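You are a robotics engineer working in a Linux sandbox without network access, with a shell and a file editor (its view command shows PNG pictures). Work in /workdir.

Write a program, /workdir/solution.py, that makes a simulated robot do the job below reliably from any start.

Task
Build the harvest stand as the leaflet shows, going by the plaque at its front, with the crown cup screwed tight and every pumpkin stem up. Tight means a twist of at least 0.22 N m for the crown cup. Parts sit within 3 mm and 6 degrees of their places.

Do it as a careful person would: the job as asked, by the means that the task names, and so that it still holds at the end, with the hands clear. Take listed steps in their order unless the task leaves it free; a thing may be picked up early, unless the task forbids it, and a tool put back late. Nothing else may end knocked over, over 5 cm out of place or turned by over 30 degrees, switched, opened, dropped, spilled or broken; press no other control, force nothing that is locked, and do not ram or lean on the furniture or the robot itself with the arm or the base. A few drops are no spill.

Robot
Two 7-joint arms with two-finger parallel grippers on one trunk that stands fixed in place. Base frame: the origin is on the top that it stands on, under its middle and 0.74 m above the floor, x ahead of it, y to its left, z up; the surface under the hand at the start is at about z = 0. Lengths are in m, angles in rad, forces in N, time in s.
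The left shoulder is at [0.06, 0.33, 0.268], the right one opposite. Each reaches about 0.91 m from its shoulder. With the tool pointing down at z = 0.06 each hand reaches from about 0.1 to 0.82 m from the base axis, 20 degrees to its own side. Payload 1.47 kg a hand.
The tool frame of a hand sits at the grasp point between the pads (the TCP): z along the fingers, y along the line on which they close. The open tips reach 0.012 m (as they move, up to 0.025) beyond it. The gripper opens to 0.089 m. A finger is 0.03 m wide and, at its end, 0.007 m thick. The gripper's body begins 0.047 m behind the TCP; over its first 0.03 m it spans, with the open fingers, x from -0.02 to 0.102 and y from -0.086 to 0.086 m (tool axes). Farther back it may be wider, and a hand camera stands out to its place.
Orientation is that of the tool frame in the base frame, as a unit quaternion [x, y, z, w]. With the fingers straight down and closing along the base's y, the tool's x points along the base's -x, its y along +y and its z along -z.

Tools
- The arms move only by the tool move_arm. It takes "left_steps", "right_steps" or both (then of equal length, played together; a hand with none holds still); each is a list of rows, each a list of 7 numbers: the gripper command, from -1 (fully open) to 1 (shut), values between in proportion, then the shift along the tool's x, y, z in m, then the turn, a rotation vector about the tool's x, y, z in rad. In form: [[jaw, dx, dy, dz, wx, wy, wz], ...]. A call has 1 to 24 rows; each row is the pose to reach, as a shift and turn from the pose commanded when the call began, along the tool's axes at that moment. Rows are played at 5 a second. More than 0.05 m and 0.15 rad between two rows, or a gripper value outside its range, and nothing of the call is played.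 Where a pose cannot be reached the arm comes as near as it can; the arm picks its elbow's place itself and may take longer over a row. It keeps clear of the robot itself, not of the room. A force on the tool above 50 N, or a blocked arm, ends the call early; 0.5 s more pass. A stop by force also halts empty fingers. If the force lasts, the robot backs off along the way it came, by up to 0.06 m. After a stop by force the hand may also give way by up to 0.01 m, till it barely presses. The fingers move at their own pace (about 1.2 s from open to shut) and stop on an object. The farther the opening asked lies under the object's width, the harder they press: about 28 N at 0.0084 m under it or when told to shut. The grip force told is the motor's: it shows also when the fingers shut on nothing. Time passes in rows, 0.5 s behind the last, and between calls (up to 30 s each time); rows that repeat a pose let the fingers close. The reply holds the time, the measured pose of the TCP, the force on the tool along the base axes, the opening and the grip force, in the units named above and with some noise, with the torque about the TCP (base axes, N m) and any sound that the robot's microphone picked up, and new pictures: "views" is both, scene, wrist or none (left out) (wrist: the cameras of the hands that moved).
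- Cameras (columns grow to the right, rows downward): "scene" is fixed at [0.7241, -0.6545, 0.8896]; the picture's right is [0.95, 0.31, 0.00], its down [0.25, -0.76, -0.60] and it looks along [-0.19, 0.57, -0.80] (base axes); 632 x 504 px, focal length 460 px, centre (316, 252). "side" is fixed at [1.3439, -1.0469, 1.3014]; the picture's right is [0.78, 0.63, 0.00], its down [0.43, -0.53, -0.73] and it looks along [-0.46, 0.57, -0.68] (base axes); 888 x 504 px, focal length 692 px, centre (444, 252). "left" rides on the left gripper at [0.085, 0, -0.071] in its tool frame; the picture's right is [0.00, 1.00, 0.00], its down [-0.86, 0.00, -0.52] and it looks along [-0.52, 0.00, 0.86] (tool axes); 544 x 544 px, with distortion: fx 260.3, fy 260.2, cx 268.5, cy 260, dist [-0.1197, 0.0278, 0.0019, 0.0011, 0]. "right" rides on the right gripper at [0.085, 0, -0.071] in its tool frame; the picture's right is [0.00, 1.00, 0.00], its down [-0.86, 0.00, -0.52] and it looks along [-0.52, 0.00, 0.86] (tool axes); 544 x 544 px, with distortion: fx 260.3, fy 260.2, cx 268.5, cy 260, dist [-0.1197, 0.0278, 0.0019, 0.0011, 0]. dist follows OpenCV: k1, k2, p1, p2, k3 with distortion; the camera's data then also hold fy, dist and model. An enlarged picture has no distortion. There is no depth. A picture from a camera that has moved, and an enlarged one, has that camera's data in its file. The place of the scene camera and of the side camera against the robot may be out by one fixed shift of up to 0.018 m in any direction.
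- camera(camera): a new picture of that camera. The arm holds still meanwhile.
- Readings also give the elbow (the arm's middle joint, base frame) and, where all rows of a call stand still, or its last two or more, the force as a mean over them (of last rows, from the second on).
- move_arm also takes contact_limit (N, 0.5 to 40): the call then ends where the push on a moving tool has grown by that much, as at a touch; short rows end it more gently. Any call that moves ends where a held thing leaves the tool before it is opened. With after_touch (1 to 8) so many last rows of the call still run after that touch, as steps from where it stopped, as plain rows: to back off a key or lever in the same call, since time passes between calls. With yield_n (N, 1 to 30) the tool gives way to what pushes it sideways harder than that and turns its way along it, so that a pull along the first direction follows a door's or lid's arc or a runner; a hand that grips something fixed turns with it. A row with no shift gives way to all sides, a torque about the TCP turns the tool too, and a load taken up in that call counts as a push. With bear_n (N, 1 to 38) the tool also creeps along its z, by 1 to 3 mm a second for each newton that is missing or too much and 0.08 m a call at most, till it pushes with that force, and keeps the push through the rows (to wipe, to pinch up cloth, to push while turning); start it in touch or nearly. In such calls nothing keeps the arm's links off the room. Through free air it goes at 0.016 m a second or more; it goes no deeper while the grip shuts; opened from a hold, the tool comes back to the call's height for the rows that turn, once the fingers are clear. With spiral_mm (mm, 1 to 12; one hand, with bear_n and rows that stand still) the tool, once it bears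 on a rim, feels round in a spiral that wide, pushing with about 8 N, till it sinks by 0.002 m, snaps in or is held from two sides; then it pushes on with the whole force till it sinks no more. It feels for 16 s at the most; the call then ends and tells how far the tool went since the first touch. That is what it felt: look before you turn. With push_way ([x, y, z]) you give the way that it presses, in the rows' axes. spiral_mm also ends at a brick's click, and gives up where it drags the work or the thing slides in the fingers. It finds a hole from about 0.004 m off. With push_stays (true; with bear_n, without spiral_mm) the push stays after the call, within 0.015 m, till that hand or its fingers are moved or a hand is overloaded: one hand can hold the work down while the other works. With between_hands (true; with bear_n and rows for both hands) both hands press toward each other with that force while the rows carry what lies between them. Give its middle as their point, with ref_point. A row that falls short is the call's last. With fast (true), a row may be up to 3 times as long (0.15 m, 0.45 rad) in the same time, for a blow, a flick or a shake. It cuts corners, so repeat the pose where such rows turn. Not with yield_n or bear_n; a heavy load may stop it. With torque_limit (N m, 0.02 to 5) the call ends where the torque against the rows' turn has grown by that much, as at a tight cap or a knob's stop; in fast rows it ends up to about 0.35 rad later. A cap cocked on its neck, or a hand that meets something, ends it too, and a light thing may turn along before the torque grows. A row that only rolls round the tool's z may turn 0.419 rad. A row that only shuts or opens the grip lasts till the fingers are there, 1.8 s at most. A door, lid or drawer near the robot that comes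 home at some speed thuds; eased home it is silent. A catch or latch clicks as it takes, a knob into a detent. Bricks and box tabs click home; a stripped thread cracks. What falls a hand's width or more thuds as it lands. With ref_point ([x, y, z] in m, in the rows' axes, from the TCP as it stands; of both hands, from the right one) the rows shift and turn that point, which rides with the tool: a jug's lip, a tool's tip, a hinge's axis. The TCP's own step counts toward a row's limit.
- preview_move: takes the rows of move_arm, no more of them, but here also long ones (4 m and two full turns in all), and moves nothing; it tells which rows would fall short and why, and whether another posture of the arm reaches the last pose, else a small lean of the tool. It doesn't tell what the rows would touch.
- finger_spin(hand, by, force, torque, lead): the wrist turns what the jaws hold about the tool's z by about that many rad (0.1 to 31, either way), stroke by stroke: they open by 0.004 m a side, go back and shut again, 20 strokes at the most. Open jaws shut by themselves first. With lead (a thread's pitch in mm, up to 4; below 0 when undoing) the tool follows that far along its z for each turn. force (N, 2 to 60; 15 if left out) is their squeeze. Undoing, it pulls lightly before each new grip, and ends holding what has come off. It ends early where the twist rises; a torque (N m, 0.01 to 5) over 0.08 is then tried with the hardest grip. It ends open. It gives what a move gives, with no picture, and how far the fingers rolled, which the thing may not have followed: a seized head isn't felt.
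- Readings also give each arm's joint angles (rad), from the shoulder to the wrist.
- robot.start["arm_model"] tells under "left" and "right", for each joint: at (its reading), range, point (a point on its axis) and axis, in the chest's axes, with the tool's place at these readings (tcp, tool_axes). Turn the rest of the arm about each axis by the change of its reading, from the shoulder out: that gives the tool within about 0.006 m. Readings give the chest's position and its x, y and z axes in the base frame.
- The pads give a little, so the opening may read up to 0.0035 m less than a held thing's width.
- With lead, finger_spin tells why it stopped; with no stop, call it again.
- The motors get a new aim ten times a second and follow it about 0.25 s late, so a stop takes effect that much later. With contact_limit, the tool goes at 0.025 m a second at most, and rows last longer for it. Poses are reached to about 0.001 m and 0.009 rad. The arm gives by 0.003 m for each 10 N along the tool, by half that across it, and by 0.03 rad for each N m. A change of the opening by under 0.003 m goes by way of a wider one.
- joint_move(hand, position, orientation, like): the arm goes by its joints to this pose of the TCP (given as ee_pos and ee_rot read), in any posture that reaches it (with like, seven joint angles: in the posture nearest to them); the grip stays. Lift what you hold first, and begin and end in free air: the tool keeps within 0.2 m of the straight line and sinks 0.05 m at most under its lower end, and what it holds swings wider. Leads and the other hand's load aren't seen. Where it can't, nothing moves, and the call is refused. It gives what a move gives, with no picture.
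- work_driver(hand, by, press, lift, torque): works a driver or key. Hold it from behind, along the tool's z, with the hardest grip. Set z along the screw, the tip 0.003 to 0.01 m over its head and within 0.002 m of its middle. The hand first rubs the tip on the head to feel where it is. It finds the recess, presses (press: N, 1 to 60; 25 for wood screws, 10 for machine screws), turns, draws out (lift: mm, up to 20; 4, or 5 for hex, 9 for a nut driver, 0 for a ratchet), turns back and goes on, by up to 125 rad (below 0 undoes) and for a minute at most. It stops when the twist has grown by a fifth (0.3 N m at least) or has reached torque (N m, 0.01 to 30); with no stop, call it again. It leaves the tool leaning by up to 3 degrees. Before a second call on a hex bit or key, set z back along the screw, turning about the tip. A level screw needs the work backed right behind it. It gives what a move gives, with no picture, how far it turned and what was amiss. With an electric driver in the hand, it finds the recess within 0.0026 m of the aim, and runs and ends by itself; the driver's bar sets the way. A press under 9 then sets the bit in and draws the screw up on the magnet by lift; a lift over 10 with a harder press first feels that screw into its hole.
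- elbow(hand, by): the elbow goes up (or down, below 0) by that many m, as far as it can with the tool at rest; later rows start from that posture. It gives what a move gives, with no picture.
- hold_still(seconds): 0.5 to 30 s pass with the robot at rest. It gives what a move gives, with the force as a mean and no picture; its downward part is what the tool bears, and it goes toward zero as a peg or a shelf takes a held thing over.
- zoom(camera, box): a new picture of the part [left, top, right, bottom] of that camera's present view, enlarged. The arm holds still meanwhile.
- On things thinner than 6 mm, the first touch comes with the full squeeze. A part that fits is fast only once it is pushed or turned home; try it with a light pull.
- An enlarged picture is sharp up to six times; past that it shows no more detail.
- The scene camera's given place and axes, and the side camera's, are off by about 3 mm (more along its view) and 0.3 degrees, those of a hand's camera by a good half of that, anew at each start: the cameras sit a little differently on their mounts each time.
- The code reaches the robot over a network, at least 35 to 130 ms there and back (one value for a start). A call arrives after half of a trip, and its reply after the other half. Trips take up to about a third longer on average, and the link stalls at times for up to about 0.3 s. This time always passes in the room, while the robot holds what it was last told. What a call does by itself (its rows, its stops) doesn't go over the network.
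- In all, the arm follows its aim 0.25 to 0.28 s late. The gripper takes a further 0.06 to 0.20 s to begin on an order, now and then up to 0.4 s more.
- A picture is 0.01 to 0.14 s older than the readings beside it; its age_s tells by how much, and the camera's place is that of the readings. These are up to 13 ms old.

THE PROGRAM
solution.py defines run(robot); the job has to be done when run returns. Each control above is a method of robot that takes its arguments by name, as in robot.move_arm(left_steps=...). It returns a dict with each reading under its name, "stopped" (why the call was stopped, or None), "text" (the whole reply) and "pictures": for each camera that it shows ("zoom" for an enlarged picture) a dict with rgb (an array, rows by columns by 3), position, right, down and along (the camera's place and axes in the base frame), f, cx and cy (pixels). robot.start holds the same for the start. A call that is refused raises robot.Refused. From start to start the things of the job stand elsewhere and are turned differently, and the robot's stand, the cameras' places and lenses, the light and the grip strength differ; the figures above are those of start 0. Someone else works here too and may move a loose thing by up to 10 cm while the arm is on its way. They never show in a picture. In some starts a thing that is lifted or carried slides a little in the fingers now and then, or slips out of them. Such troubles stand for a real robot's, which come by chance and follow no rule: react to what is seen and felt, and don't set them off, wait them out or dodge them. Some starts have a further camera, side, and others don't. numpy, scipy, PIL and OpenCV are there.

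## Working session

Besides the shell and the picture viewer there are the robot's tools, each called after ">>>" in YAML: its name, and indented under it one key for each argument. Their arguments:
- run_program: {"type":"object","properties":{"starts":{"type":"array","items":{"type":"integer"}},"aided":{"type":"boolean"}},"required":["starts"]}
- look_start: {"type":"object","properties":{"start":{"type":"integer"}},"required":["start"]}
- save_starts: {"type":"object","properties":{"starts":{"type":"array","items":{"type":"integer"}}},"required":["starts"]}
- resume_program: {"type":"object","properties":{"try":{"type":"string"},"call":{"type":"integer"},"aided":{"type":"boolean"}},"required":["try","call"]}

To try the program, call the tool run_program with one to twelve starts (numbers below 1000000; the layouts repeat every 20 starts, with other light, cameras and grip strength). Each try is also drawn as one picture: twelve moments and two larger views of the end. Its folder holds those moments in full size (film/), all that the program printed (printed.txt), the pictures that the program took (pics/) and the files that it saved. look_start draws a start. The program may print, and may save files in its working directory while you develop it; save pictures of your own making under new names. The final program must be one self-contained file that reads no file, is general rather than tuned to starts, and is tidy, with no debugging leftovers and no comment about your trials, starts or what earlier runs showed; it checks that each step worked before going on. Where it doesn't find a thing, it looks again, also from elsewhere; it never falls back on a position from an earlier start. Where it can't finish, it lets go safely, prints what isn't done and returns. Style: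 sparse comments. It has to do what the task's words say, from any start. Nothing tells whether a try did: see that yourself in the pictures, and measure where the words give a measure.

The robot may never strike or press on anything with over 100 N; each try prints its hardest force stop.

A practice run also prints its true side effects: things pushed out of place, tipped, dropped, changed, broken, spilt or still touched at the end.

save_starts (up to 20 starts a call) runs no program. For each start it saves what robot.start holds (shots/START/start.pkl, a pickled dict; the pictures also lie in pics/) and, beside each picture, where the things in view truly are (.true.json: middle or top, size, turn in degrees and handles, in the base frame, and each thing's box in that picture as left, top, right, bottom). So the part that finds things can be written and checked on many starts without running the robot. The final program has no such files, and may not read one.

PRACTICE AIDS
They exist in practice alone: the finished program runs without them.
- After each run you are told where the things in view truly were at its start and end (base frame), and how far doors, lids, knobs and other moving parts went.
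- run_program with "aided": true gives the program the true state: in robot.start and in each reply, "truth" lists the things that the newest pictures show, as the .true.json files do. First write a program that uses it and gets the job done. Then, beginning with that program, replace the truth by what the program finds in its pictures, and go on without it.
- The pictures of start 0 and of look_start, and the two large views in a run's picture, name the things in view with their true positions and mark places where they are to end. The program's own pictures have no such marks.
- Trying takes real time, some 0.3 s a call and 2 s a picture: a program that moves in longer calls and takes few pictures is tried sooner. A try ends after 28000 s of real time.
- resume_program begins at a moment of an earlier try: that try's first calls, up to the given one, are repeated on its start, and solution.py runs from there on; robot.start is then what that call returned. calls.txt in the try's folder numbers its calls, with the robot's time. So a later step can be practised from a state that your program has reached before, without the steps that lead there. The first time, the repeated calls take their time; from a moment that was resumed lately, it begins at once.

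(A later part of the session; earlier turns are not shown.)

```bash
cd /workdir && cat src/2_kit.py src/6_bench.py
```

```text
# ---------------------------------------------------------------- the kit

MAT_TOP = 0.008
BASE_TOP = 0.024
POST_TOP, STUD_TOP = 0.1911, 0.206
BORE = 0.00875
LEANS = (0.0, -0.13, -0.26, 0.17, 0.33, 0.48)


@dataclass(frozen=True, eq=False)
class Kind:
    """A part's shape, in a frame at the middle of its foot."""
    name: str
    radius: float
    height: float
    solids: tuple          # convex pieces, as vertices
    skin: str = "grey"     # the colour that it has from all sides
    rims: tuple = ()       # closed edges that show from above
    soles: tuple = ()      # and from below
    rings: tuple = ()      # brass rings: bearing, distance, mean radius
    ring_wall: float = 0.0
    ring_height: float = 0.0
    marks: tuple = ()      # colours and points that have them when it stands, the main colour first
    crest: tuple = ()      # such marks that tell its top from its bottom
    crest_from: float = 0.2  # least cosine between its axis and a view that shows the crest
    ribs: tuple = ()       # meridians along which creases may run
    floor: float = 0.0     # height at which other parts stand on or in it
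    width: float = 0.0     # between the pads
    pinch: float = 0.0     # height at which the pads hold it
    tilts: tuple = LEANS   # leans of the hand that suit it
    grain: float = 0.001   # how far its true outline may stray from this shape
    doubt: float = 0.38    # the rating that other things may get when they are taken for it
    is_square: bool = False

    @cached_property
    def hull(self):
        return np.vstack([*self.solids, circle(self.radius, 0)] if self.rings else self.solids)

    @cached_property
    def middle(self):
        return self.hull[:, 2].max() / 2 * UP

    @property
    def least_match(self):
        """The share of its outline that has to match; a crest that shows is evidence by itself."""
        return 0.3 if self.crest else 0.45


def pumpkin(name, skin, stem_colour, radius, bulge, height, stem, pinch, marks):
    def profile(angles, sink):
        return zip(radius - bulge + (bulge - sink) * np.cos(angles), height / 2 + (height / 2 - sink) * np.sin(angles))

    ribs = np.stack([circle(r, z) for r, z in profile(np.linspace(-1.75, 1.75, 15), 0.0015)], 1)
    crest = ((stem_colour, circle(0.004, height - 0.001, 8)), (skin, circle(0.013, height - 0.001, 12)))
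    return Kind(name, radius, height + stem, (lathe(*profile(np.linspace(-PI / 2, PI / 2, 13), 0.0)),), skin,
                marks=marks, crest=crest, ribs=tuple(ribs), width=2 * radius, pinch=pinch, grain=0.002)


def spacer(name, width, height, pinch, tilts):
    half = width / 2 - 0.0003
    return Kind(name, 0.707 * width, height, (prism(half, 0, height),), "brown",
                rims=(square(half, height), square(BORE, height)), soles=(square(half, 0), square(BORE, 0)),
                marks=(("wood", circle(width / 4 + 0.006, height, 12)), ("hole", circle(0.005, height, 8))),
                width=width, pinch=pinch, tilts=tilts, doubt=0.62, is_square=True)


BASE = Kind("stand base", 0.119, BASE_TOP,
            (prism(0.00775, BASE_TOP, POST_TOP), lathe((0.00375, POST_TOP), (0.00375, 0.2052), (0.003, STUD_TOP))),
            rims=(circle(0.003, STUD_TOP),), floor=BASE_TOP, ring_wall=0.00245, ring_height=0.0056,
            rings=tuple((k * PI / 3, 0.085, 0.02195 if k % 2 else 0.02895) for k in range(6)))
POT = Kind("thumb pot", 0.026, 0.046,
           (lathe((0.0175, 0), (0.025, 0.0385)), lathe((0.026, 0.0385), (0.026, 0.045), (0.025, 0.046))),
           rims=(circle(0.0225, 0.046),), soles=(circle(0.0175, 0),), floor=0.005, width=0.052, pinch=0.040, doubt=0.6,
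           marks=(("pale", circle(0.024, 0.045, 12)), ("grey", circle(0.007, 0.042, 8)),
                  ("grey", circle(0.002, 0.042, 4))))
PLUG = Kind("thyme plug", 0.021, 0.081, (lathe((0.0135, 0), (0.0147, 0.002), (0.0206, 0.0438)),), "dark",
            rims=(circle(0.0179, 0.0475), circle(0.0206, 0.0438)), width=0.0412, pinch=0.048,
            marks=(("green", circle(0.009, 0.072, 12)),), crest=(("green", circle(0.011, 0.068, 24)),), crest_from=-0.6)
WHITE = pumpkin("white pumpkin", "grey", "stem", 0.026, 0.0145, 0.0368, 0.006, 0.022,
                (("pale", circle(0.018, 0.028, 12)), ("stem", circle(0.002, 0.040, 4))))
LONG = spacer("long spacer", 0.036, 0.095, 0.081, (0.7,))
DECK = Kind("round deck", 0.082, 0.012, (prism(0.0137, 0.008, 0.024),),
            rims=(square(0.0137, 0.024), square(BORE, 0.024)), floor=0.008, ring_wall=0.002, ring_height=0.0047,
            rings=tuple((k * PI / 2, 0.0545, 0.0247) for k in range(4)),
            width=0.028, pinch=0.0225, tilts=(0.5,), doubt=0.5, is_square=True)
CUP = Kind("candle cup", 0.0225, 0.022,
           (lathe((0.020, 0), (0.0223, 0.0036), (0.0223, 0.0205), (0.0213, 0.022)),), "yellow",
           rims=(circle(0.0167, 0.022), circle(0.0213, 0.022)), floor=0.004, width=0.045, pinch=0.020, doubt=0.52,
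           marks=(("yellow", circle(0.0195, 0.021, 16)),))
CANDLE = Kind("candle", 0.015, 0.046,
              (lathe((0.0135, 0), (0.015, 0.0015), (0.015, 0.044), (0.0135, 0.046)),), "yellow",
              rims=(circle(0.0135, 0.046),), soles=(circle(0.0135, 0),), width=0.030, pinch=0.036, doubt=0.48,
              marks=(("yellow", circle(0.011, 0.015, 8)), ("wax", circle(0.010, 0.045, 8))),
              crest=(("thin", np.outer((0.050, 0.0515, 0.053), UP)),), crest_from=-0.15)
ORANGE = pumpkin("orange pumpkin", "orange", "not orange", 0.0218, 0.0098, 0.0307, 0.009, 0.023,
                 (("orange", circle(0.016, 0.020, 16)),))
SHORT = spacer("short spacer", 0.028, 0.050, 0.044, (0.0, 0.25, 0.5, 0.7))
CROWN = Kind("crown cup", 0.0275, 0.031,
             (lathe((0.0133, 0), (0.0133, 0.015)), lathe((0.022, 0.015), (0.0271, 0.0205), (0.0271, 0.030))), "yellow",
             rims=(circle(0.0243, 0.031),), soles=(circle(0.0133, 0),), floor=0.0205, width=0.055, pinch=0.026,
             tilts=(0.0, 0.25, 0.5), doubt=0.48,
             marks=(("yellow", np.vstack([circle(0.025, 0.029, 16), circle(0.01, 0.029, 4)])),))
ON_POST = (LONG, DECK, SHORT, CROWN)
KIT = {DECK: 1, POT: 3, PLUG: 3, WHITE: 3, ORANGE: 3, CANDLE: 2, CROWN: 1, CUP: 2, LONG: 1, SHORT: 1}


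# ---------------------------------------------------------------- the bench

MOUNT_SPREAD = np.array([0.003, 0.003, 0.004, 0.004, 0.004, 0.004])
POST_END = lathe((0.03, 0.16), (0.03, 0.215))


def dbg(*a):  #DBG
    print(len(globals().get("LOG", [])) - 1, *[np.round(x, 2).tolist() if isinstance(x, (np.ndarray, float)) else x for x in a], file=open("dbg.txt", "a"))  #DBG
class Bench:
    """What stands where, and how to get about and look at it."""

    def __init__(self, robot):
        self.robot = robot
        readings = dict(robot.start)
        self.arms = [Arm(robot, readings, name) for name in ("left", "right")]
        self.parts = []
        self.base = None
        self.clutter = None
        self.held = None
        self.in_hand = None
        self.spots = []
        self.leads = []

    def loose(self, kind):
        return [part for part in self.parts if part.kind is kind and part.support is None]

    def missing(self):
        return {kind: n - sum(part.kind is kind for part in self.parts) for kind, n in KIT.items()}

    def shift(self, part, T):
        """Notes a new pose for a part and for all that it carries."""
        change = T @ inverse(part.pose)
        part.pose = T
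        for other in self.parts:
            if other.support is part:
                self.shift(other, change @ other.pose)

    def carries(self, part):
        return any(other.support is part for other in self.parts)

    def off_stand(self, point):
        return norm((point - self.base.foot)[:2]) - BASE.radius

    def obstacles(self, without=None):
        return [c for part in self.parts if part not in (without, self.held) for c in part.cylinders()]

    def nearer_arm(self, point):
        return min(self.arms, key=lambda arm: abs(norm((point - arm.shoulder)[:2]) - 0.45))

    def awkwardness(self, arm, T, body, cylinders, rise=0.0):
        """A cost for a pose that is cramped, or is hard to reach there or that much higher."""
        robot = [MAST] + [(*a.shoulder[:2], *((0.065, 0.0, 0.34) if a is arm else (0.13, 0.0, 0.7))) for a in self.arms]
        points = np.vstack([apply(T, body), arm.wrist(T)[0] + WRIST])
        tight = max(0.0, 0.02 - clearance(points, robot + cylinders)) / 0.008
        buried = np.clip((self.clutter.at(points) - points[:, 2]).max() / 0.01, 0, 10) if self.clutter else 0.0
        strain = max(arm.strain(T), arm.strain(raised(T, rise)))
        tried = sum(np.exp(-(norm((T - P)[:2, 3]) / 0.08) ** 2 - 5 * np.sum((T - P)[:3, :3] ** 2)) for P in arm.mishaps)
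        return tight ** 2 + buried + 2 * strain + 20 * (strain > 1) + 2 * tried

    # ---- moving

    def park(self, arm, swing=0.55):
        bearing = arm.side * swing
        self.glide(arm, hand_pose(arm.shoulder * [1, 1, 0] + 0.39 * heading(bearing) + HIGH * UP, bearing))

    def travel(self, arm, T):
        """Takes the other arm out of the way and goes to T."""
        other = next(a for a in self.arms if a is not arm)
        crowded = min(norm((P[:3, 3] - other.shoulder)[:2]) for P in (T, arm.tool)) < 0.4
        swing = min(PI / 2, 1.7 + other.side * wrap(yaw_of(self.base.pose), 2 * PI / 3)) if crowded else 0.55
        if other.side * other.bearing(other.tool[:3, 3]) < swing - 0.05 or other.tool[2, 3] < 0.3:
            self.park(other, swing)
        try:
            self.glide(arm, T)
        except Trouble:
            arm.mishaps.append(T)
            raise

    def glide(self, arm, T):
        """Goes up, across and down to T, over whatever stands in the way."""
        way = arm.crossing(arm.tool, T)
        heights = np.full(len(way), HIGH)
        if self.clutter:
            body = hand_points(max(arm.gap, arm.opening))
            if self.held:
                body = np.vstack([body, bounds(self.held.kind, self.in_hand)[::3], self.in_hand[:3, 3]])
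            for k, P in enumerate(way):
                points = np.vstack([apply(P, body), arm.wrist(P)[0] + WRIST])
                tops = np.maximum(ceiling(points, self.obstacles(), 0.03), self.clutter.at(points))
                heights[k] = min((np.maximum(tops, 0.07) + 0.03 - points[:, 2]).max(), HIGH)
        heights = np.maximum(maximum_filter1d(heights, 2 * HOP + 1), np.linspace(arm.tool[2, 3], T[2, 3], len(way)))
        heights = np.minimum(np.maximum.accumulate(heights), np.maximum.accumulate(heights[::-1])[::-1])
        if heights[0] > arm.tool[2, 3] + 0.005:
            arm.move(raised(way[0], heights[0]))
        for P, height in zip(way[HOP::HOP], heights[HOP::HOP]):
            arm.swing(raised(P, height))
        if heights[-1] > T[2, 3] + 0.002:
            arm.move(T)

    def viewpoint(self, arm, target, yaw, height, standoff):
        """An easy pose with the camera about standoff from the target in the direction yaw."""
        def place(turn, extra, tilt):
            eye = [target[0], target[1], height] + (standoff + extra) * heading(yaw + turn)
            return hand_pose(eye, yaw + turn, tilt) @ pose(-arm.camera[:3, 3])

        def cost(option):
            turn, extra, tilt = option
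            return 1.5 * self.awkwardness(arm, place(*option), body, cylinders) + abs(turn) + 5 * abs(extra) + tilt

        body, cylinders = hand_points(OPEN), self.obstacles()
        return place(*min(product(np.arange(-12, 13) * 0.25, (-0.04, 0, 0.05, 0.1, 0.15), (0, 0.2, 0.4)), key=cost))

    # ---- looking

    def look_at(self, arm, part, margin=0.01, points=None):
        view = arm.look(bounds(part.kind, part.pose, margin) if points is None else points)
        return self.hide_others(view, part)

    def hide_others(self, view, part):
        view.hiders = []
        for other in self.parts:
            if other is self.held:
                other.pose = view.tool @ self.in_hand
            if other is not part:
                view.hiders += [(x, y, r + 0.001, low + 0.002, high) for x, y, r, low, high in other.cylinders()
                                if high > part.foot[2] + 0.008]
        return view

    def calibrate(self, arm):
        """Measures the hand camera's seat and colour cast, and the base, from three sides of the post."""
        bearing = arm.bearing(self.base.foot)
        self.travel(arm, hand_pose(self.base.foot + HIGH * UP, bearing - arm.side * 2.0))
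        score, guess = find_rings(arm.look(), BASE, self.base.foot, 0.14, 0.0)
        if score < 0.4:
            return False
        views = []
        for turn in (2.0, 0.0, -2.0):
            arm.swing(hand_pose(guess[:3, 3] + 0.255 * UP, bearing - arm.side * turn))
            views += [arm.look(apply(guess, POST_END)), arm.look(bounds(BASE, guess))]
        results = []
        for third in range(3):
            for view in views:
                view.mount = np.eye(4)
            turned = guess @ upright(0, 0, 0, third * 2 * PI / 3)
            results.append((*fit(views, BASE, turned, on_table(BASE), NARROWING, MOUNT_SPREAD), views[0].mount))
        self.base.pose, match, mount = max(results, key=lambda result: result[1])
        dbg("calib", arm.name, score, np.array([r[1] for r in results]), self.base.foot * 1000, np.degrees(yaw_of(self.base.pose)), mount[:3, 3] * 1000, turn_of(mount) * 1000)  #DBG
        if match < 0.6:
            return False
        plate = apply(self.base.pose, circle(0.04, BASE_TOP))
        colour = np.median([view.sample(view.project(plate)) for view in views[1::2]], (0, 1))
        arm.mount, arm.cast = mount, -np.diff(np.log(colour + 8))
        return True

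    @staticmethod
    def spot_base(views):
        _, T = max((find_rings(view, BASE, [0.45, 0.0], 0.45, 0.0) for view in views), key=lambda found: found[0])
        return T

    def register(self, views, centre, reach):
        """Adds the parts that the pictures show and that are still missing."""
        missing = self.missing()
        found = [(score + (kind is DECK), kind, T) for kind in KIT if missing[kind]
                 for score, T in find_upright(views, kind, centre, reach) if score > 0.55]
        for score, kind, T in sorted(found, key=lambda f: -f[0]):
            free = all(norm((T[:3, 3] - p.foot)[:2]) > 0.8 * (kind.radius + p.kind.radius) for p in self.parts)
            if missing[kind] and free:
                missing[kind] -= 1
                self.parts.append(Part(kind, T))

    @staticmethod
    def scan(arm):
        first = arm.look()
        arm.move(pose([-0.035, 0, 0]) @ arm.tool)
        return stereo_points(arm.look(), first)

    def beside_base(self, side):
        return self.base.foot + 0.31 * heading(yaw_of(self.base.pose) + side * PI / 2)

    def survey(self):
        """Finds the base, the parts on both sides of it, and whatever else stands about."""
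        scene = View(self.robot.start["pictures"]["scene"])
        self.base = Part(BASE, self.spot_base([scene] + [arm.lens for arm in self.arms]))
        self.parts = [self.base]
        for arm in self.arms:
            self.glide(arm, raised(arm.tool, max(HIGH - arm.tool[2, 3], 0)))
        points = []
        for arm in self.arms:
            for _ in range(3):
                if self.calibrate(arm):
                    break
                self.travel(arm, self.viewpoint(arm, [0.45, 0.0], 0.0, 0.48, 0.1))
                scene = View(arm.call("camera", camera="scene")["pictures"]["scene"])
                self.base.pose = self.spot_base([scene, arm.look()])
            else:
                raise GiveUp("the base of the stand was not found")
            front = yaw_of(self.base.pose)
            arm.room_behind = max((arm.shoulder - other.shoulder) @ heading(front) for other in self.arms)
            self.travel(arm, self.viewpoint(arm, self.base.foot, front + arm.side * 0.6, 0.42, 0.1))
            points.append(self.scan(arm))
            target, views = self.beside_base(arm.side), []
            for turn in (-1.0, 0.3):
                self.travel(arm, self.viewpoint(arm, target, front + arm.side * turn, 0.45, 0.1))
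                views.append(arm.look(target + circle(0.22, 0.05)))
                points.append(self.scan(arm))
            self.register(views, target, 0.27)
        self.clutter = Clutter(np.vstack(points), self.parts)
        self.spots = [part.foot for part in self.parts if part.kind not in (BASE, PLUG, LONG, SHORT)]
        self.set_leads(self.beside_base(1))
        self.confirm_plaque(self.arms[-1])
        dbg("missing", [k.name for k, n in self.missing().items() if n])  #DBG

    def confirm_plaque(self, arm):
        """The rings and the square post single out a front; the dark plaque has to be there."""
        for turn in (0.0, 0.4, -0.4):
            self.travel(arm, self.viewpoint(arm, self.base.foot, yaw_of(self.base.pose) + turn, 0.33, 0.27))
            rim = BASE.radius * heading(np.linspace(-0.6, 0.6, 48))
            rim = apply(self.base.pose, rim + np.linspace(0.006, 0.018, 7)[:, None, None] * UP)
            view = arm.look(rim.reshape(-1, 3))
            shade = view.sample(view.project(rim))[..., 2]
            ratio = np.median(shade[:, 18:30]) / np.median(np.delete(shade, np.s_[12:36], 1))
            dbg("plaque", float(ratio))  #DBG
            if ratio < 0.7:
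                return
        raise Trouble("the plaque was not found")

    # ---- looking again

    def look_round(self, centre, reach):
        """Pictures of all within reach of centre, from three sides."""
        def look_from(yaw):
            self.travel(arm, self.viewpoint(arm, centre, yaw, 0.39, 0.11))
            return arm.look(centre + lathe((reach, -0.02), (reach, 0.02)))

        arm = self.nearer_arm(centre)
        arm.opening = OPEN
        return [persist(look_from, arm.bearing(centre) + turn) for turn in (-1.8, 0.0, 1.8)]

    def find_stand(self, views):
        """Brings the pose of the stand up to date, going by all that shows of it."""
        stand = [part for part in self.parts if part is self.base or part.support]
        for reach, step, turn in ((0.12, 0.003, 0.07), (0.004, 0.0004, 0.005)):
            shifts = level_shifts(reach, step)
            turns = [about(self.base.foot, k * turn * UP) for k in range(-8, 9)]
            scores = np.zeros((len(turns), len(shifts)))
            for part, view in product(stand, views):
                self.hide_others(view, part)
                scores += [likeness(view, part.kind, R @ part.pose, shifts, step / 2) for R in turns]
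            k, n = np.unravel_index(scores.argmax(), scores.shape)
            self.shift(self.base, pose(shifts[n]) @ turns[k] @ self.base.pose)
            dbg("   stand", shifts[n] * 1000, np.degrees(yaw_of(turns[k])), scores.max() / len(stand) / 3)  #DBG

    def verify(self, views, part):
        """Measures a part anew and tells whether it is there; None where the pictures cannot tell."""
        under_deck = self.off_stand(part.foot) < 0 and any(
            p.kind is DECK and p.support and p.foot[2] > part.foot[2] for p in self.parts)
        clear = [view for view in views if len(outline(self.hide_others(view, part), part.kind, part.pose)[0]) > 50]
        if under_deck or len(clear) < 2:
            return None
        before = part.foot  #DBG
        part.pose, match = pinpoint(clear, part.kind, part.pose)
        dbg("   stock", part.kind.name, part.foot * 1000, (part.foot - before)[:2] * 1000, len(clear), float(match))  #DBG
        return bool(match > part.kind.least_match)

    def take_stock(self, views, centre, reach):
        """Measures the uncovered parts near centre anew, and forgets those that are gone."""
        for part in sorted(self.parts, key=lambda part: -part.foot[2]):
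            fixed = part is self.base or part.support and part.kind in ON_POST or self.carries(part)
            if not fixed and norm((part.foot - centre)[:2]) < reach and self.verify(views, part) is False:
                self.parts.remove(part)

    def hide_known(self, views):
        for view in views:
            view.hiders = [(x, y, r - 0.001, low + 0.002, high - 0.002) for x, y, r, low, high in self.obstacles()]
        return views

    def glimpses(self, views, kind, centre, reach):
        """Poses at which the pictures may show a missing part."""
        self.hide_known(views)
        if kind.rings:
            found = [find_askew(views, kind, centre, reach)]
        else:
            for score, T in find_upright(views, kind, centre, reach):
                if score > 0.55 and all(norm(T[:3, 3] - part.foot) > 0.025 for part in self.parts):
                    yield T
            found = find_fallen(views, kind, resting_places(views, kind, centre, reach, self.obstacles()))[:3]
        [dbg("   glimpse", kind.name, apply(T, kind.middle) * 1000, score) for score, T in found]  #DBG
        yield from (T for score, T in found if score > 0.8 * kind.doubt)

    def examine(self, kind, T):
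        """Takes a close look, and notes the part if it is there."""
        part, middle = Part(kind, T), apply(T, kind.middle)
        views = self.hide_known(self.look_round(middle, max(kind.radius, kind.height / 2) + 0.025))
        if kind.rings:
            part.pose, score = fit(views, kind, T, np.diag([0.01, 0.01, 0.01, 0.05, 0.05, 0.1]), NARROWING[:5])
        else:
            score, part.pose = find_fallen(views, kind, middle + cube_shifts(4, 0.003))[0]
        dbg("   examined", kind.name, apply(part.pose, kind.middle) * 1000, np.degrees(np.arccos(min(part.pose[2, 2], 1))), score)  #DBG
        globals().get("NOTES", []).append((len(globals().get("LOG", [])) - 1, kind.name, T, self.obstacles(), part.pose, score))  #DBG
        if score < kind.doubt:
            return None
        if kind.is_square and part.pose[2, 2] < 0:
            part.pose = part.pose @ about(kind.middle, [PI, 0, 0])
        if not part.fallen and not kind.rings:
            level = upright(*apply(part.pose, kind.middle) - kind.middle, yaw_of(part.pose))
            part.pose = sweep(views, kind, [level], cube_shifts(4, 0.0007))[0][1]
        self.parts.append(part)
        return part

    def seek(self, views, kind, centre, reach):
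        for T in self.glimpses(views, kind, centre, reach) if self.missing()[kind] else ():
            self.examine(kind, T)
            if not self.missing()[kind]:
                break

    def search(self, centre, reach=0.18):
        """Looks round centre and brings the list of parts up to date, beginning with the deck as it may hide others."""
        centre = np.r_[centre[:2], 0.04]
        views = self.look_round(centre, reach)
        self.seek(views, DECK, centre, reach)
        if self.off_stand(centre) < 0:
            self.find_stand(views)
        self.take_stock(views, centre, reach - 0.03)
        for kind in KIT:
            if kind is not DECK:
                self.seek(views, kind, centre, reach)

    def set_leads(self, last_seen):
        """Lists places to search, all over the table and the nearest first."""
        places = apply(self.base.pose, list(product((-0.12, 0.1), np.linspace(-0.48, 0.48, 5), [0.0])))
        places = [p for p in places if norm((p - self.nearer_arm(p).shoulder)[:2]) < 0.85]
        self.leads = [last_seen, *sorted(places, key=lambda p: norm((p - last_seen)[:2])), self.base.foot]

    def find(self, kind):
        """The loose part of this kind that is nearest to the stand, once none of its kind is missing."""
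        while self.missing()[kind]:
            if not self.leads:
                raise GiveUp(f"a {kind.name} is nowhere to be seen")
            self.leads.append(self.leads.pop(0))  # a search that is cut short comes round again
            self.search(self.leads[-1])
            self.leads.pop()
        return min(self.loose(kind), key=lambda part: self.off_stand(part.foot), default=None)
```

```bash
cd /workdir && cat src/3_view.py
```

```text
# ---------------------------------------------------------------- pictures

PLATE_CAST = (0.11, 0.09)
UNSEEN = 0.45
NARROWING = (0.006, 0.004, 0.003, 0.002, 0.001, 0.0006, 0.0004)
IN_PLACE = np.zeros((1, 3))
OPPONENT = np.array([[0.35, 0.45, 0.2], [1.5, -1.5, 0], [0, 1.5, -1.5]], np.float32).T


class View:
    """One picture with its camera. For a hand camera, arm supplies the corrections that are known."""

    def __init__(self, picture, arm=None):
        self.rgb = picture["rgb"].astype(np.float32)
        self.focal = float(picture["f"]), float(picture.get("fy", picture["f"]))
        self.centre = float(picture["cx"]), float(picture["cy"])
        self.dist = picture.get("dist")
        axes = np.array([picture["right"], picture["down"], picture["along"]]).T
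        self.nominal = pose(picture["position"], Rotation.from_matrix(axes).as_rotvec())
        self.mount, self.cast, self.tool, self.gap = np.eye(4), PLATE_CAST, None, 0.0
        self.hiders, self.fields = [], {}
        if arm:
            self.nominal[:3, 3] -= arm.camera_shift
            self.mount, self.cast, self.gap = arm.mount, arm.cast, arm.gap
            self.tool = self.nominal @ inverse(arm.camera)

    @property
    def frame(self):
        return self.nominal @ self.mount

    @property
    def eye(self):
        return self.frame[:3, 3]

    def project(self, points, frame=None):
        return self.through_lens(*np.moveaxis(apply(inverse(self.frame if frame is None else frame), points), -1, 0))

    def project_shifted(self, points, shifts):
        """Pixels of all the points (columns) at all the shifts (rows)."""
        points, shifts = apply(inverse(self.frame), points).T, (shifts @ self.frame[:3, :3]).T
        return self.through_lens(*points.astype(np.float32, "C")[:, None] + shifts.astype(np.float32, "C")[..., None])

    def through_lens(self, x, y, z):
        depth = np.maximum(z, 1e-3)
        x, y = np.clip(x / depth, -4, 4), np.clip(y / depth, -4, 4)
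        if self.dist is not None:
            k1, k2, p1, p2, k3 = self.dist
            r = x * x + y * y
            gain = 1 + r * (k1 + r * (k2 + r * k3))
            x, y = (x * gain + 2 * p1 * x * y + p2 * (r + 2 * x * x),
                    y * gain + p1 * (r + 2 * y * y) + 2 * p2 * x * y)
        return np.stack([x * self.focal[0] + self.centre[0], y * self.focal[1] + self.centre[1]], -1)

    def scale(self, point):
        """Pixels per metre near a point."""
        return self.focal[0] / max(apply(inverse(self.frame), point)[2], 0.03)

    @property
    def table_scale(self):
        return self.scale(self.eye * [1, 1, 0] + 0.04 * UP)

    def sample(self, pixels, image=None):
        image = self.rgb if image is None else image
        flat = pixels.reshape(-1, 2).astype(np.float32)
        rows = np.pad(flat, ((0, -len(flat) % 1024 + 1024), (0, 0))).reshape(-1, 1024, 2)
        values = cv2.remap(image, rows, None, cv2.INTER_LINEAR, borderMode=cv2.BORDER_REPLICATE)
        values = values.reshape((-1,) + image.shape[2:])[:len(flat)]
        return values.reshape(pixels.shape[:-1] + image.shape[2:])

    @cached_property
    def colours(self):
        """How much each pixel is of each colour, judged against the cast of the base plate."""
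        logs = np.log(cv2.GaussianBlur(self.rgb, (0, 0), 0.8) + 8)
        red = logs[..., 0] - logs[..., 1] - float(self.cast[0])
        warm = logs[..., 1] - logs[..., 2] - float(self.cast[1])
        size = int(0.035 * self.table_scale) | 1
        light = logs[..., 1] - cv2.blur(logs[..., 1], (4 * size, 4 * size))
        dip = cv2.morphologyEx(logs[..., 1], cv2.MORPH_CLOSE, np.ones((size, size))) - logs[..., 1]
        levels = (45 * logs).astype(np.uint8)
        thin = cv2.absdiff(levels, cv2.medianBlur(levels, size // 9 + 2 | 1)).max(-1)
        thin = cv2.dilate(thin, np.ones((size // 18 + 1 | 1,) * 2)).astype(np.float32)
        grey = ramp(warm + red, 0.26, 0.12) * ramp(red, -0.2, -0.12)
        yellow = ramp(warm, 0.33, 0.5) * ramp(red, -0.1, -0.02) * ramp(red, 0.38, 0.28)
        orange = ramp(warm, 0.35, 0.5) * ramp(red, 0.25, 0.35)
        return {"grey": grey, "pale": grey * ramp(light, -0.1, 0.2), "dark": ramp(light, -0.1, -0.4),
                "stem": ramp(warm, 0.12, 0.28) * ramp(warm, 0.7, 0.58) * ramp(red, 0.32, 0.22),
                "yellow": yellow, "wax": yellow * ramp(light, -0.1, 0.25), "thin": ramp(thin, 3, 8),
                "brass": ramp(warm, 0.5, 0.6), "green": ramp(warm, 0.25, 0.4) * ramp(red, -0.02, -0.1),
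                "orange": orange, "not orange": 1 - orange, "brown": ramp(red, 0.02, 0.1) * (1 - yellow) * (1 - orange),
                "wood": ramp(warm, 0.0, 0.08) * ramp(warm, 0.52, 0.42) * ramp(light, -0.5, -0.2),
                "hole": ramp(dip, 0.25, 0.7) * ramp(light, -0.2, -0.6)}

    def edge_field(self, width, off_brass):
        """For each pixel, how clear an edge of that width runs there, times cosine and sine of twice its direction."""
        if (width, off_brass) not in self.fields:
            soft = cv2.GaussianBlur(self.rgb, (0, 0), width) @ OPPONENT
            gain = width / 8 / (soft[..., :1] + 30)
            x, y = cv2.Sobel(soft, -1, 1, 0) * gain, cv2.Sobel(soft, -1, 0, 1) * gain
            xx, yy, xy = (x * x).sum(-1), (y * y).sum(-1), (x * y).sum(-1)
            strength = np.sqrt(xx + yy) + 1e-6
            weight = 1 / (strength * (strength + 0.02))
            if off_brass:
                weight *= 1 - cv2.dilate(self.colours["brass"], np.ones((int(0.003 * self.table_scale) + 3 | 1,) * 2))
            self.fields[width, off_brass] = np.stack([xx - yy, 2 * xy], -1) * weight[..., None]
        return self.fields[width, off_brass]

    def shows(self, points, hiders=()):
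        """Which points lie in the picture and behind neither the hand nor one of the hiders (upright cylinders)."""
        points = np.asarray(points)
        pixels = self.project(points)
        seen = np.all((pixels > 3) & (pixels < np.array(self.rgb.shape[1::-1]) - 4), -1)
        if self.tool is not None:
            to_tool = inverse(self.tool)
            eye = apply(to_tool, self.eye)
            rays = apply(to_tool, points) - eye + 1e-9
            enter, leave = 0.0, 1.0
            for (low, high), ray in zip((gripper_boxes(self.gap) - eye).T, np.moveaxis(rays, -1, 0)[..., None]):
                a, b = low / ray, high / ray
                enter, leave = np.maximum(enter, np.minimum(a, b)), np.minimum(leave, np.maximum(a, b))
            seen &= np.all(enter > leave, -1)
        x, y, radius, low, high = np.reshape([*self.hiders, *hiders], (-1, 5)).T
        px, py, pz = np.moveaxis(points, -1, 0)[..., None]
        dx, dy, dz = np.moveaxis(self.eye - points + 1e-9, -1, 0)[..., None]
        first, last = np.maximum((low - pz) / dz, 0), (high - pz) / dz
        nearest = np.clip(((x - px) * dx + (y - py) * dy) / (dx * dx + dy * dy), first, last)
        return seen & np.all((last < first) | (np.hypot(x - px - nearest * dx, y - py - nearest * dy) > radius), -1)


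def finger_reach(gap):
    return np.sqrt(0.055 ** 2 - (min(gap, 0.089) / 2 - 0.009) ** 2) - 0.0295


@cache
def gripper_boxes(gap):
    """Fingers, knuckles and body as boxes (low and high corner) in the tool frame."""
    half, tip = gap / 2, finger_reach(gap)
    finger = [([-0.016, half, tip - 0.05], [0.016, half + 0.008, tip]),
              ([-0.010, half, tip - 0.05], [0.010, half + 0.014, tip - 0.011]),
              ([-0.015, half, -0.047], [0.015, half + 0.022, tip - 0.04]),
              ([-0.008, half, -0.075], [0.008, 0.060 + 0.6 * half, tip - 0.056])]
    boxes = [np.sort(np.array(box) * [1, side, 1], 0) for box in finger for side in (1, -1)]
    return np.array(boxes + [([-0.023, -0.052, -0.07], [0.023, 0.052, -0.047])])


def ramp(x, zero, one):
    return np.clip((x - zero) / (one - zero), 0, 1)


def yellowness(rgb):
    return (rgb[..., 1] - rgb[..., 2]) / (rgb[..., 1] + 10)


def ground_grid(centre, reach, step, z):
    offsets = np.arange(-round(reach / step), round(reach / step) + 1) * step
    x, y = np.meshgrid(centre[0] + offsets, centre[1] + offsets)
    return np.stack([x, y, np.full_like(x, z)], -1)


def find_rings(view, kind, centre, reach, z, tilt=(0, 0, 0)):
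    """How clearly the brass rings of a plate with that tilt show near centre, and its best pose."""
    step = 0.002 if reach > 0.2 or any(tilt) else 0.001
    margin = round(kind.radius / step)
    plane = pose([*centre[:2], z], tilt)
    grid = ground_grid([0, 0], reach + margin * step, step, kind.floor + kind.ring_height / 2)
    flat = np.clip(yellowness(view.sample(view.project(apply(plane, grid)))), -0.1, 0.6)
    seen = view.shows(apply(plane, grid))
    size = len(grid) - 2 * margin

    def shifted(image, offset):
        move = np.float32([[1, 0, -offset[0] / step], [0, 1, -offset[1] / step]])
        return cv2.warpAffine(image, move, image.shape[::-1], borderMode=cv2.BORDER_REPLICATE)

    ridges = {radius: 0 for _, _, radius in kind.rings}
    for way in circle(1, 0, 24):
        ridge = flat - np.maximum(shifted(flat, 0.006 * way), shifted(flat, -0.006 * way))
        ridge = np.clip(ridge, -0.15, 0.15) * seen
        for radius in ridges:
            ridges[radius] += shifted(ridge, radius * way) / (24 * 0.15 * len(kind.rings))
    best = (-1.0, None)
    for yaw in np.arange(0, PI / 2 if kind.is_square else 2 * PI / 3, 0.02):
        total = 0
        for bearing, distance, radius in kind.rings:
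            col, row = margin + np.round(distance / step * heading(yaw + bearing)[:2]).astype(int)
            total = total + ridges[radius][row:row + size, col:col + size]
        row, col = np.unravel_index(total.argmax(), total.shape)
        if total[row, col] > best[0]:
            best = (float(total[row, col]), plane @ upright(*grid[row + margin, col + margin, :2], 0, yaw))
    return best


def resample(loop, spacing):
    """Evenly spaced points and tangents along a closed polygon."""
    sides = np.roll(loop, -1, 0) - loop
    ends = np.cumsum(norm(sides))
    at = np.arange(spacing / 2, ends[-1], spacing)
    k = np.searchsorted(ends, at)
    tangents = unit(sides[k])
    return loop[k] + sides[k] - (ends[k] - at)[:, None] * tangents, tangents


def outline(view, kind, T, spacing=0.0015):
    """Visible edges of a part: points in its own frame, outward picture normals, and which are brass rings."""
    eye = apply(inverse(T), view.eye)
    curves, hulls = [], []
    for solid in kind.solids:
        pixels = view.project(apply(T, solid)).astype(np.float32)
        order = cv2.convexHull(pixels, returnPoints=False)[:, 0]
        hulls.append(pixels[order])
        curves.append(resample(solid[order], spacing))
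    for k, (points, tangents) in enumerate(curves):
        pixels = view.project(apply(T, points))
        keep = np.ones(len(points), bool)
        for hull in hulls[:k] + hulls[k + 1:]:
            keep &= np.array([cv2.pointPolygonTest(hull, tuple(p), False) < 0 for p in pixels], bool)
        curves[k] = (points[keep], tangents[keep])
    curves += [resample(rim, spacing) for rim in kind.rims if eye[2] > rim[0, 2]]
    curves += [resample(sole, spacing) for sole in kind.soles if eye[2] < 0]
    if kind.is_square and T[2, 2] < 0.9:
        curves += [resample(np.array([corner, corner + kind.height * UP]), 2 * spacing)
                   for corner in kind.solids[0][:4] if np.all(eye[:2] / corner[:2] > 1)]
    if kind.is_square and eye[2] > kind.height:
        points, tangents = resample(square(BORE, 0), spacing / 2)
        through = np.abs(points + (eye - points) * kind.rims[0][0, 2] / eye[2])[:, :2].max(1) < BORE - 0.001
        curves.append((points[through], tangents[through]))
    plain = sum(len(points) for points, _ in curves)
    for bearing, distance, radius in kind.rings:
        for side in (1, -1):
            ways = circle(1, 0)
            points = distance * heading(bearing) + (radius + side * kind.ring_wall / 2) * ways
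            wall_hidden = side * np.sum((eye - points) * ways, 1) < 0
            points[:, 2] = kind.floor + kind.ring_height * wall_hidden
            curves.append((points, side * np.cross(ways, UP)))
    points, tangents = (np.vstack(c) for c in zip(*curves))
    along = unit(view.project(apply(T, points + 1e-4 * tangents)) - view.project(apply(T, points)))
    x, y, z = apply(T, 0.065 * UP)
    leaves = [(x, y, 0.017, z - 0.015, z + 0.015)] * (kind is PLUG)
    seen = view.shows(apply(T, points), leaves)
    return points[seen], (along[:, ::-1] * [1, -1])[seen], (np.arange(len(points)) >= plain)[seen]


def nearest_edges(view, pixels, normals, brass, reach):
    """Distance along each normal to the likeliest edge, and a weight for it."""
    steps = np.arange(-np.ceil(reach) - 2, np.ceil(reach) + 2.1, 0.5)
    colours = view.sample(pixels[:, None] + steps[:, None] * normals[:, None])
    slope = gaussian_filter1d(colours @ OPPONENT, 2, axis=1, order=1)
    strength = norm(slope) / (colours.mean((1, 2))[:, None] + 30)
    strength[brass] = -gaussian_filter1d(yellowness(colours[brass]), 2, axis=1, order=1)
    before, peak, after = strength[:, :-2], strength[:, 1:-1], strength[:, 2:]
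    merit = np.sqrt(np.maximum(peak, 0)) * np.exp(-0.5 * (steps[1:-1] / reach) ** 2)
    merit *= (peak > before) & (peak >= after)
    k = np.arange(len(pixels)), merit.argmax(1)
    nudge = 0.25 * (after[k] - before[k]) / np.maximum(2 * peak[k] - before[k] - after[k], 1e-9)
    weight = np.clip((peak[k] - 0.004) / 0.012, 0, 1) * (merit[k] > 0)
    return steps[1:-1][k[1]] + np.clip(nudge, -0.25, 0.25), weight


def fit(views, kind, T, freedoms, reaches=(0.003, 0.002, 0.001, 0.001), mount_spread=None):
    """Pulls a part's outline onto the pictures' edges.

    freedoms are rows of shift and turn in the part's frame, each as long as its likely error.
    With mount_spread the camera's seat is fitted as well. Gives the pose and the share of the outline that matches.
    """
    freedoms = np.array(freedoms, float)
    n = len(freedoms)
    x = np.zeros(n if mount_spread is None else n + 6)

    def part_at(x):
        twist = x[:n] @ freedoms
        return T @ pose(twist[:3], twist[3:])

    def mount_at(x, view):
        return view.mount if mount_spread is None else pose(*(x[n:] * mount_spread).reshape(2, 3))

    def pixels_at(x, view, points):
        return view.project(apply(part_at(x), points), view.nominal @ mount_at(x, view))

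    match = 0.0
    for reach in reaches:
        rows = []
        for view in views:
            points, normals, brass = outline(view, kind, part_at(x))
            if len(points) < 10:
                return T, 0.0
            pixels = pixels_at(x, view, points)
            window = max(reach * view.scale(apply(part_at(x), points.mean(0))), 2.0)
            offset, weight = nearest_edges(view, pixels, normals, brass, window)
            slopes = [np.sum((pixels_at(x + d, view, points) - pixels) * normals, 1) / 0.01
                      for d in 0.01 * np.eye(len(x))]
            rows.append((np.array(slopes).T * 3 / window, offset * 3 / window, weight))
        J, offset, weight = (np.concatenate(r) for r in zip(*rows))
        step = np.zeros(len(x))
        for _ in range(8):
            w = 0.3 * weight / (1 + (offset - J @ step) ** 2)
            step = np.linalg.solve((J.T * w) @ J + np.eye(len(x)), (J.T * w) @ offset - x)
        x = x + step
        match = float(np.mean(weight * (np.abs(offset - J @ step) < 1.5)))
        for view in views:
            view.mount = mount_at(x, view)
    return part_at(x), match


def doubled(directions):
    x, y = np.moveaxis(directions, -1, 0)
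    return np.stack([x * x - y * y, 2 * x * y], -1).astype(np.float32)


def creasing(view, field, ribs, shifts):
    """How clearly creases run along some of a pumpkin's meridians, for each of the shifts."""
    outward = unit(np.cross(np.gradient(ribs, axis=0), np.gradient(ribs, axis=1)))
    seen = (np.sum(outward * unit(view.eye - ribs), -1) > 0.4) & view.shows(ribs)
    across = -doubled(unit(np.gradient(view.project(ribs), axis=1)))[seen]
    edges = np.sum(view.sample(view.project_shifted(ribs[seen], shifts), field) * across, -1)
    along_ribs = edges @ np.eye(len(ribs), dtype=np.float32)[np.nonzero(seen)[0]] / 8
    return np.cbrt(np.mean(np.maximum(along_ribs, 0) ** 3, 1)) / 0.35


def cresting(view, kind, T, shifts):
    """How clearly the stem, wick or leaves show on top of a part at T, for each of the shifts."""
    crest = [(colour, apply(T, points)) for colour, points in kind.crest]
    if any(unit(view.eye - points[0]) @ T[:3, 2] < kind.crest_from or view.shows(points).mean() < 0.7
           for _, points in crest):
        return np.full(len(shifts), UNSEEN)
    score = np.ones(len(shifts))
    for colour, points in crest:
        score *= view.sample(view.project_shifted(points, shifts), view.colours[colour]).mean(1)
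    return score


def likeness(view, kind, T, shifts, grain):
    """How well the picture fits the part at T, for each of the shifts; the more of its edges show, the better."""
    spacing = max(0.002, 2.5 * grain)
    points, normals, _ = outline(view, kind, T, spacing)
    if len(points) < 10:
        return np.zeros(len(shifts))
    field = view.edge_field(max(round(2 * grain * view.scale(T[:3, 3])) / 2, 1.0), kind in (POT, WHITE))
    edges = view.sample(view.project_shifted(apply(T, points), shifts), field)
    usual = (2 * PI * kind.radius + kind.height) * (1 + 0.3 * len(kind.rims)) / spacing
    score = edges.reshape(len(shifts), -1) @ doubled(normals).ravel() / np.sqrt(len(points) * usual)
    if kind.ribs:
        score *= creasing(view, field, apply(T, kind.ribs), shifts)
    return score * (0.4 + 0.6 * cresting(view, kind, T, shifts))


def best_first(found):
    return sorted(found, key=lambda result: -result[0])


def sweep(views, kind, poses, shifts, grain=0.0004):
    """Each pose at the shift where it looks most like the pictures, as (score, pose), the best first."""
    found = []
    for T in poses:
        scores = np.mean([likeness(view, kind, T, shifts, grain) for view in views], 0)
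        scores *= shifts[:, 2] + apply(T, kind.hull)[:, 2].min() > -0.002 - 2 * grain
        found.append((float(scores.max()), pose(shifts[scores.argmax()]) @ T))
    return best_first(found)


def on_table(kind):
    freedoms = np.diag([0.01, 0.01, 0, 0, 0, 0.2])
    return freedoms[[0, 1, 5] if kind.is_square or kind.rings else [0, 1]]


def level_shifts(reach, step):
    return ground_grid([0, 0], reach, step, 0.0).reshape(-1, 3)


def cube_shifts(n, step):
    return np.array(list(product(np.arange(-n, n + 1) * step, repeat=3)))


def pinpoint(views, kind, T, reach=0.009):
    """The exact pose of a part within reach of T, and the share of its edges that match, if its top is up."""
    if kind.rings:
        return fit(views, kind, T, on_table(kind), np.geomspace(reach / 3, 0.001, 5))
    turns = np.arange(-3, 4) * 0.04 if kind.is_square else [0.0]
    _, T = sweep(views, kind, [T @ upright(0, 0, 0, turn) for turn in turns], level_shifts(reach, 0.0006))[0]
    T, match = fit(views, kind, T, on_table(kind), (kind.grain,) * 3)
    return T, match * (np.mean([cresting(view, kind, T, IN_PLACE) for view in views]) > 0.9 * UNSEEN)


def lean_by_bore(view, kind, T):
    """Pivots a spacer about its top until the far end of its bore lies where the picture shows it."""
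    bore = replace(kind, solids=(), rims=kind.rims[1:])
    poses = [T @ about(kind.height * UP, [0, pivot, 0]) for pivot in np.arange(-0.13, 0.13, 0.002)]
    return max(poses, key=lambda P: likeness(view, bore, P, IN_PLACE, 0.0004)[0])


def find_held(view, kind, T):
    """Likewise for a part that may have slid or pivoted between fingers that close along its y."""
    ray = unit(apply(inverse(T), view.eye) - kind.height / 2 * UP) * [1, 0, 1]
    across = np.cross(ray, [0, 1, 0])
    freedoms = [[*0.004 * across, 0, 0, 0], [0, 0.001, 0, 0, 0, 0]]
    depths, pivots = [0.0], [0.0]
    if not kind.ribs:
        freedoms += [[*0.004 * ray, 0, 0, 0], [-0.1 * kind.pinch, 0, 0, 0, 0.1, 0]]
        depths, pivots = np.arange(-3, 4) * 0.002, np.arange(-2, 3) * 0.06
    if kind.is_square:
        freedoms += [[0, 0.01 * kind.pinch, 0, 0.01, 0, 0], [0, 0, 0, 0, 0, 0.01]]
    if kind.rings:
        return fit([view], kind, T, freedoms)
    shifts = np.array([a * across + b * ray for a in np.arange(-14, 15) * 0.0007 for b in depths])
    poses = [T @ about(kind.pinch * UP, [0, pivot, 0]) for pivot in pivots]
    stayed = sweep([view], kind, [T], level_shifts(0.001, 0.0005))[0]
    slid = sweep([view], kind, poses, shifts @ T[:3, :3].T)[0]
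    if stayed[0] > 0.8 * slid[0] and not kind.is_square:
        return fit([view], kind, stayed[1], 0.1 * on_table(kind), (kind.grain,) * 3)
    T, match = fit([view], kind, slid[1], freedoms, (kind.grain,) * 3)
    if kind.is_square and abs(ray[0]) < 2 * BORE / kind.height:
        return fit([view], kind, lean_by_bore(view, kind, T), freedoms, (kind.grain / 2,) * 3)
    return T, match


def colour_score(views, kind, feet):
    """How well the colours fit an upright part at each of these places."""
    total, count = 0.0, 0.0
    for view in views:
        middle = feet + kind.height / 2 * UP
        seen = view.shows(middle[..., None, :] + circle(kind.radius, 0, 4)).all(-1)
        score = 1.0
        for colour, points in kind.marks:
            score = score * view.sample(view.project(feet[..., None, :] + points), view.colours[colour]).mean(-1)
        if not kind.is_square:
            around = circle(kind.radius + 0.006, 0, 12)
            beyond = (middle - view.eye) @ around.T > 0
            points = feet[..., None, :] + around + beyond[..., None] * kind.height * UP
            score = score * (1 - 0.8 * view.sample(view.project(points), view.colours[kind.marks[0][0]]).mean(-1))
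        total, count = total + seen * score, count + seen
    return total / np.maximum(count, 1)


def find_upright(views, kind, centre, reach, z=MAT_TOP, most=5):
    """Upright parts of a kind near centre, as (score, pose), the best first."""
    if kind.rings:
        score, T = max((find_rings(view, kind, centre, reach, z) for view in views), key=lambda found: found[0])
        return [(score, fit(views, kind, T, on_table(kind))[0])] if score > 0.25 else []
    step = 0.003 if reach > 0.05 else 0.0015
    grid = ground_grid(centre, reach, step, z)
    scores = cv2.GaussianBlur(colour_score(views, kind, grid), (0, 0), 0.003 / step)
    found = []
    for _ in range(most):
        peak = np.unravel_index(scores.argmax(), scores.shape)
        if scores[peak] < 0.15:
            break
        foot = grid[peak]
        scores[norm(grid - foot) < 0.03] = 0
        good = showing(views, foot + kind.middle)
        yaws = np.arange(4) * PI / 8 if kind.is_square else [0.0]
        fits = [fit(good, kind, upright(*foot, yaw), on_table(kind), (0.004, 0.003, 0.002, 0.002)) for yaw in yaws]
        T, match = max(fits, key=lambda result: result[1])
        found.append((float(np.sqrt(colour_score(good, kind, T[:3, 3]) * match)), T))
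    return best_first(found)


def find_askew(views, kind, centre, reach):
    """The likeliest pose of a plate that may rest on other things, after the share of its edges that match."""
    tilts = [tilt for tilt in level_shifts(0.5, 0.25) if norm(tilt) < 0.6]
    found = []
    for view in views:
        guesses = best_first(find_rings(view, kind, centre, reach, z, tilt)
                             for tilt, z in product(tilts, MAT_TOP + np.arange(-1, 4) * 0.035))
        for _, T in guesses[:5]:
            for some in ([view], [view], showing(views, apply(T, 0.025 * UP))):
                T, match = fit(some, kind, T, np.diag([0.01, 0.01, 0.02, 0.15, 0.15, 0.1]), NARROWING[:5])
            found.append((match, T))
    return best_first(found)[0]


def attitudes(kind):
    """Ways in which a part may lie, with its middle at the origin."""
    poses = []
    for tilt in np.arange(5 if kind.is_square else 9) * PI / 8:
        n = max(round((22 if kind.is_square else 16) * np.sin(tilt)), 1)
        tipped = pose([0, 0, 0], [0, tilt, 0])
        poses += [upright(0, 0, 0, k * 2 * PI / n) @ tipped @ upright(*-kind.middle, roll * PI / 6)
                  for k in range(n) for roll in range(3 if kind.is_square else 1)]
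    return poses


def resting_places(views, kind, centre, reach, cylinders):
    """Points just above the table or the known parts, at which the pictures agree on a part's colour."""
    c = np.array(cylinders)
    points = np.vstack([level_shifts(reach, 0.004) + [*centre[:2], z] for z in np.arange(0.013, 0.25, 0.008)])
    beds = np.maximum(ceiling(points, c[c[:, 2] > 0.012], 0.02), 0.01)
    points = points[points[:, 2] < beds + 0.012 + max(kind.middle[2], 0.025)]
    near = norm(points[:, None, :2] - c[:, :2]) < c[:, 2] + 0.008
    points = points[~np.any(near & (points[:, 2:] > c[:, 3] - 0.008) & (points[:, 2:] < c[:, 4] + 0.008), 1)]
    votes = 0
    for view in views:
        skin = cv2.GaussianBlur(view.colours[kind.skin], (0, 0), 0.008 * view.scale(centre))
        votes += view.shows(points) * np.where(view.sample(view.project(points), skin) > 0.3, 1, -9)
    return points[votes > 1]


def showing(views, point):
    return [view for view in views if view.shows(point)] or views


def spread_out(found, kind, each):
    """The best finds, so many at most for each place."""
    kept, middles = [], np.zeros((0, 3))
    for score, T in best_first(found):
        if np.sum(norm(middles - apply(T, kind.middle)) < 0.025) < each:
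            kept.append((score, T))
            middles = np.vstack([middles, apply(T, kind.middle)])
    return kept


def rating(views, kind, T):
    """How well a part at T explains the edges of the pictures and the colour within them."""
    scores = []
    for view in showing(views, apply(T, kind.middle)):
        points = np.vstack([outline(view, kind, T)[0], kind.middle])
        inside = apply(T, kind.middle + np.multiply.outer((0.55, 0.85), points - kind.middle))
        skin = view.sample(view.project(inside), view.colours[kind.skin]).mean()
        scores.append(likeness(view, kind, T, IN_PLACE, 0.0005)[0] * ramp(skin, 0.2, 0.8))
    return float(np.sum(scores) / max(len(scores), 2.3))


def find_fallen(views, kind, places):
    """Parts of a kind that lie in any way with their middles near the places, as (score, pose), the best first."""
    poses, found = attitudes(kind), []
    tiles = np.floor((places - places.min(0, initial=1))[:, :2] / 0.06) @ [1, 1000]
    for tile in np.unique(tiles):
        points = places[tiles == tile]
        there = pose(points.mean(0)) @ poses
        found += sweep(showing(views, points.mean(0)), kind, there, points - points.mean(0), 0.0015)
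    for each, turn, step, grain in ((12, 0.2, 0.002, 0.001), (5, 0.1, 0.001, 0.0007), (2, 0.05, 0.0005, 0.0005)):
        turns = [about(kind.middle, way) for way in cube_shifts(1, turn) if kind.is_square or not way[2]]
        found = [sweep(showing(views, apply(T, kind.middle)), kind, T @ turns, cube_shifts(2, step), grain)[0]
                 for _, T in spread_out(found, kind, each)[:6 * each]]
    return spread_out([(rating(views, kind, T), T) for _, T in found], kind, 1)


def stereo_points(first, second):
    """Points above the table, from two pictures whose cameras stand side by side along x."""
    step = 0.0025
    grid = ground_grid(first.eye, 1.0, step, 0.0)
    flats = [view.sample(view.project(grid), np.sqrt(255 * view.rgb[..., 1])).astype(np.uint8)
             for view in (first, second)]
    matcher = cv2.StereoSGBM_create(-16, 96, 7, 400, 1600, disp12MaxDiff=1, uniquenessRatio=25,
                                    speckleWindowSize=600, speckleRange=1)
    shift = matcher.compute(*flats) / 16 * step
    detail = cv2.blur(np.abs(cv2.Sobel(flats[0], cv2.CV_32F, 1, 0)), (7, 7))
    sure = (shift > 0) & (detail > 12)
    grid, shift = grid[sure], shift[sure, None]
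    points = grid + shift / (shift + norm(second.eye - first.eye)) * (first.eye - grid)
    return points[first.shows(points) & second.shows(points)]
```

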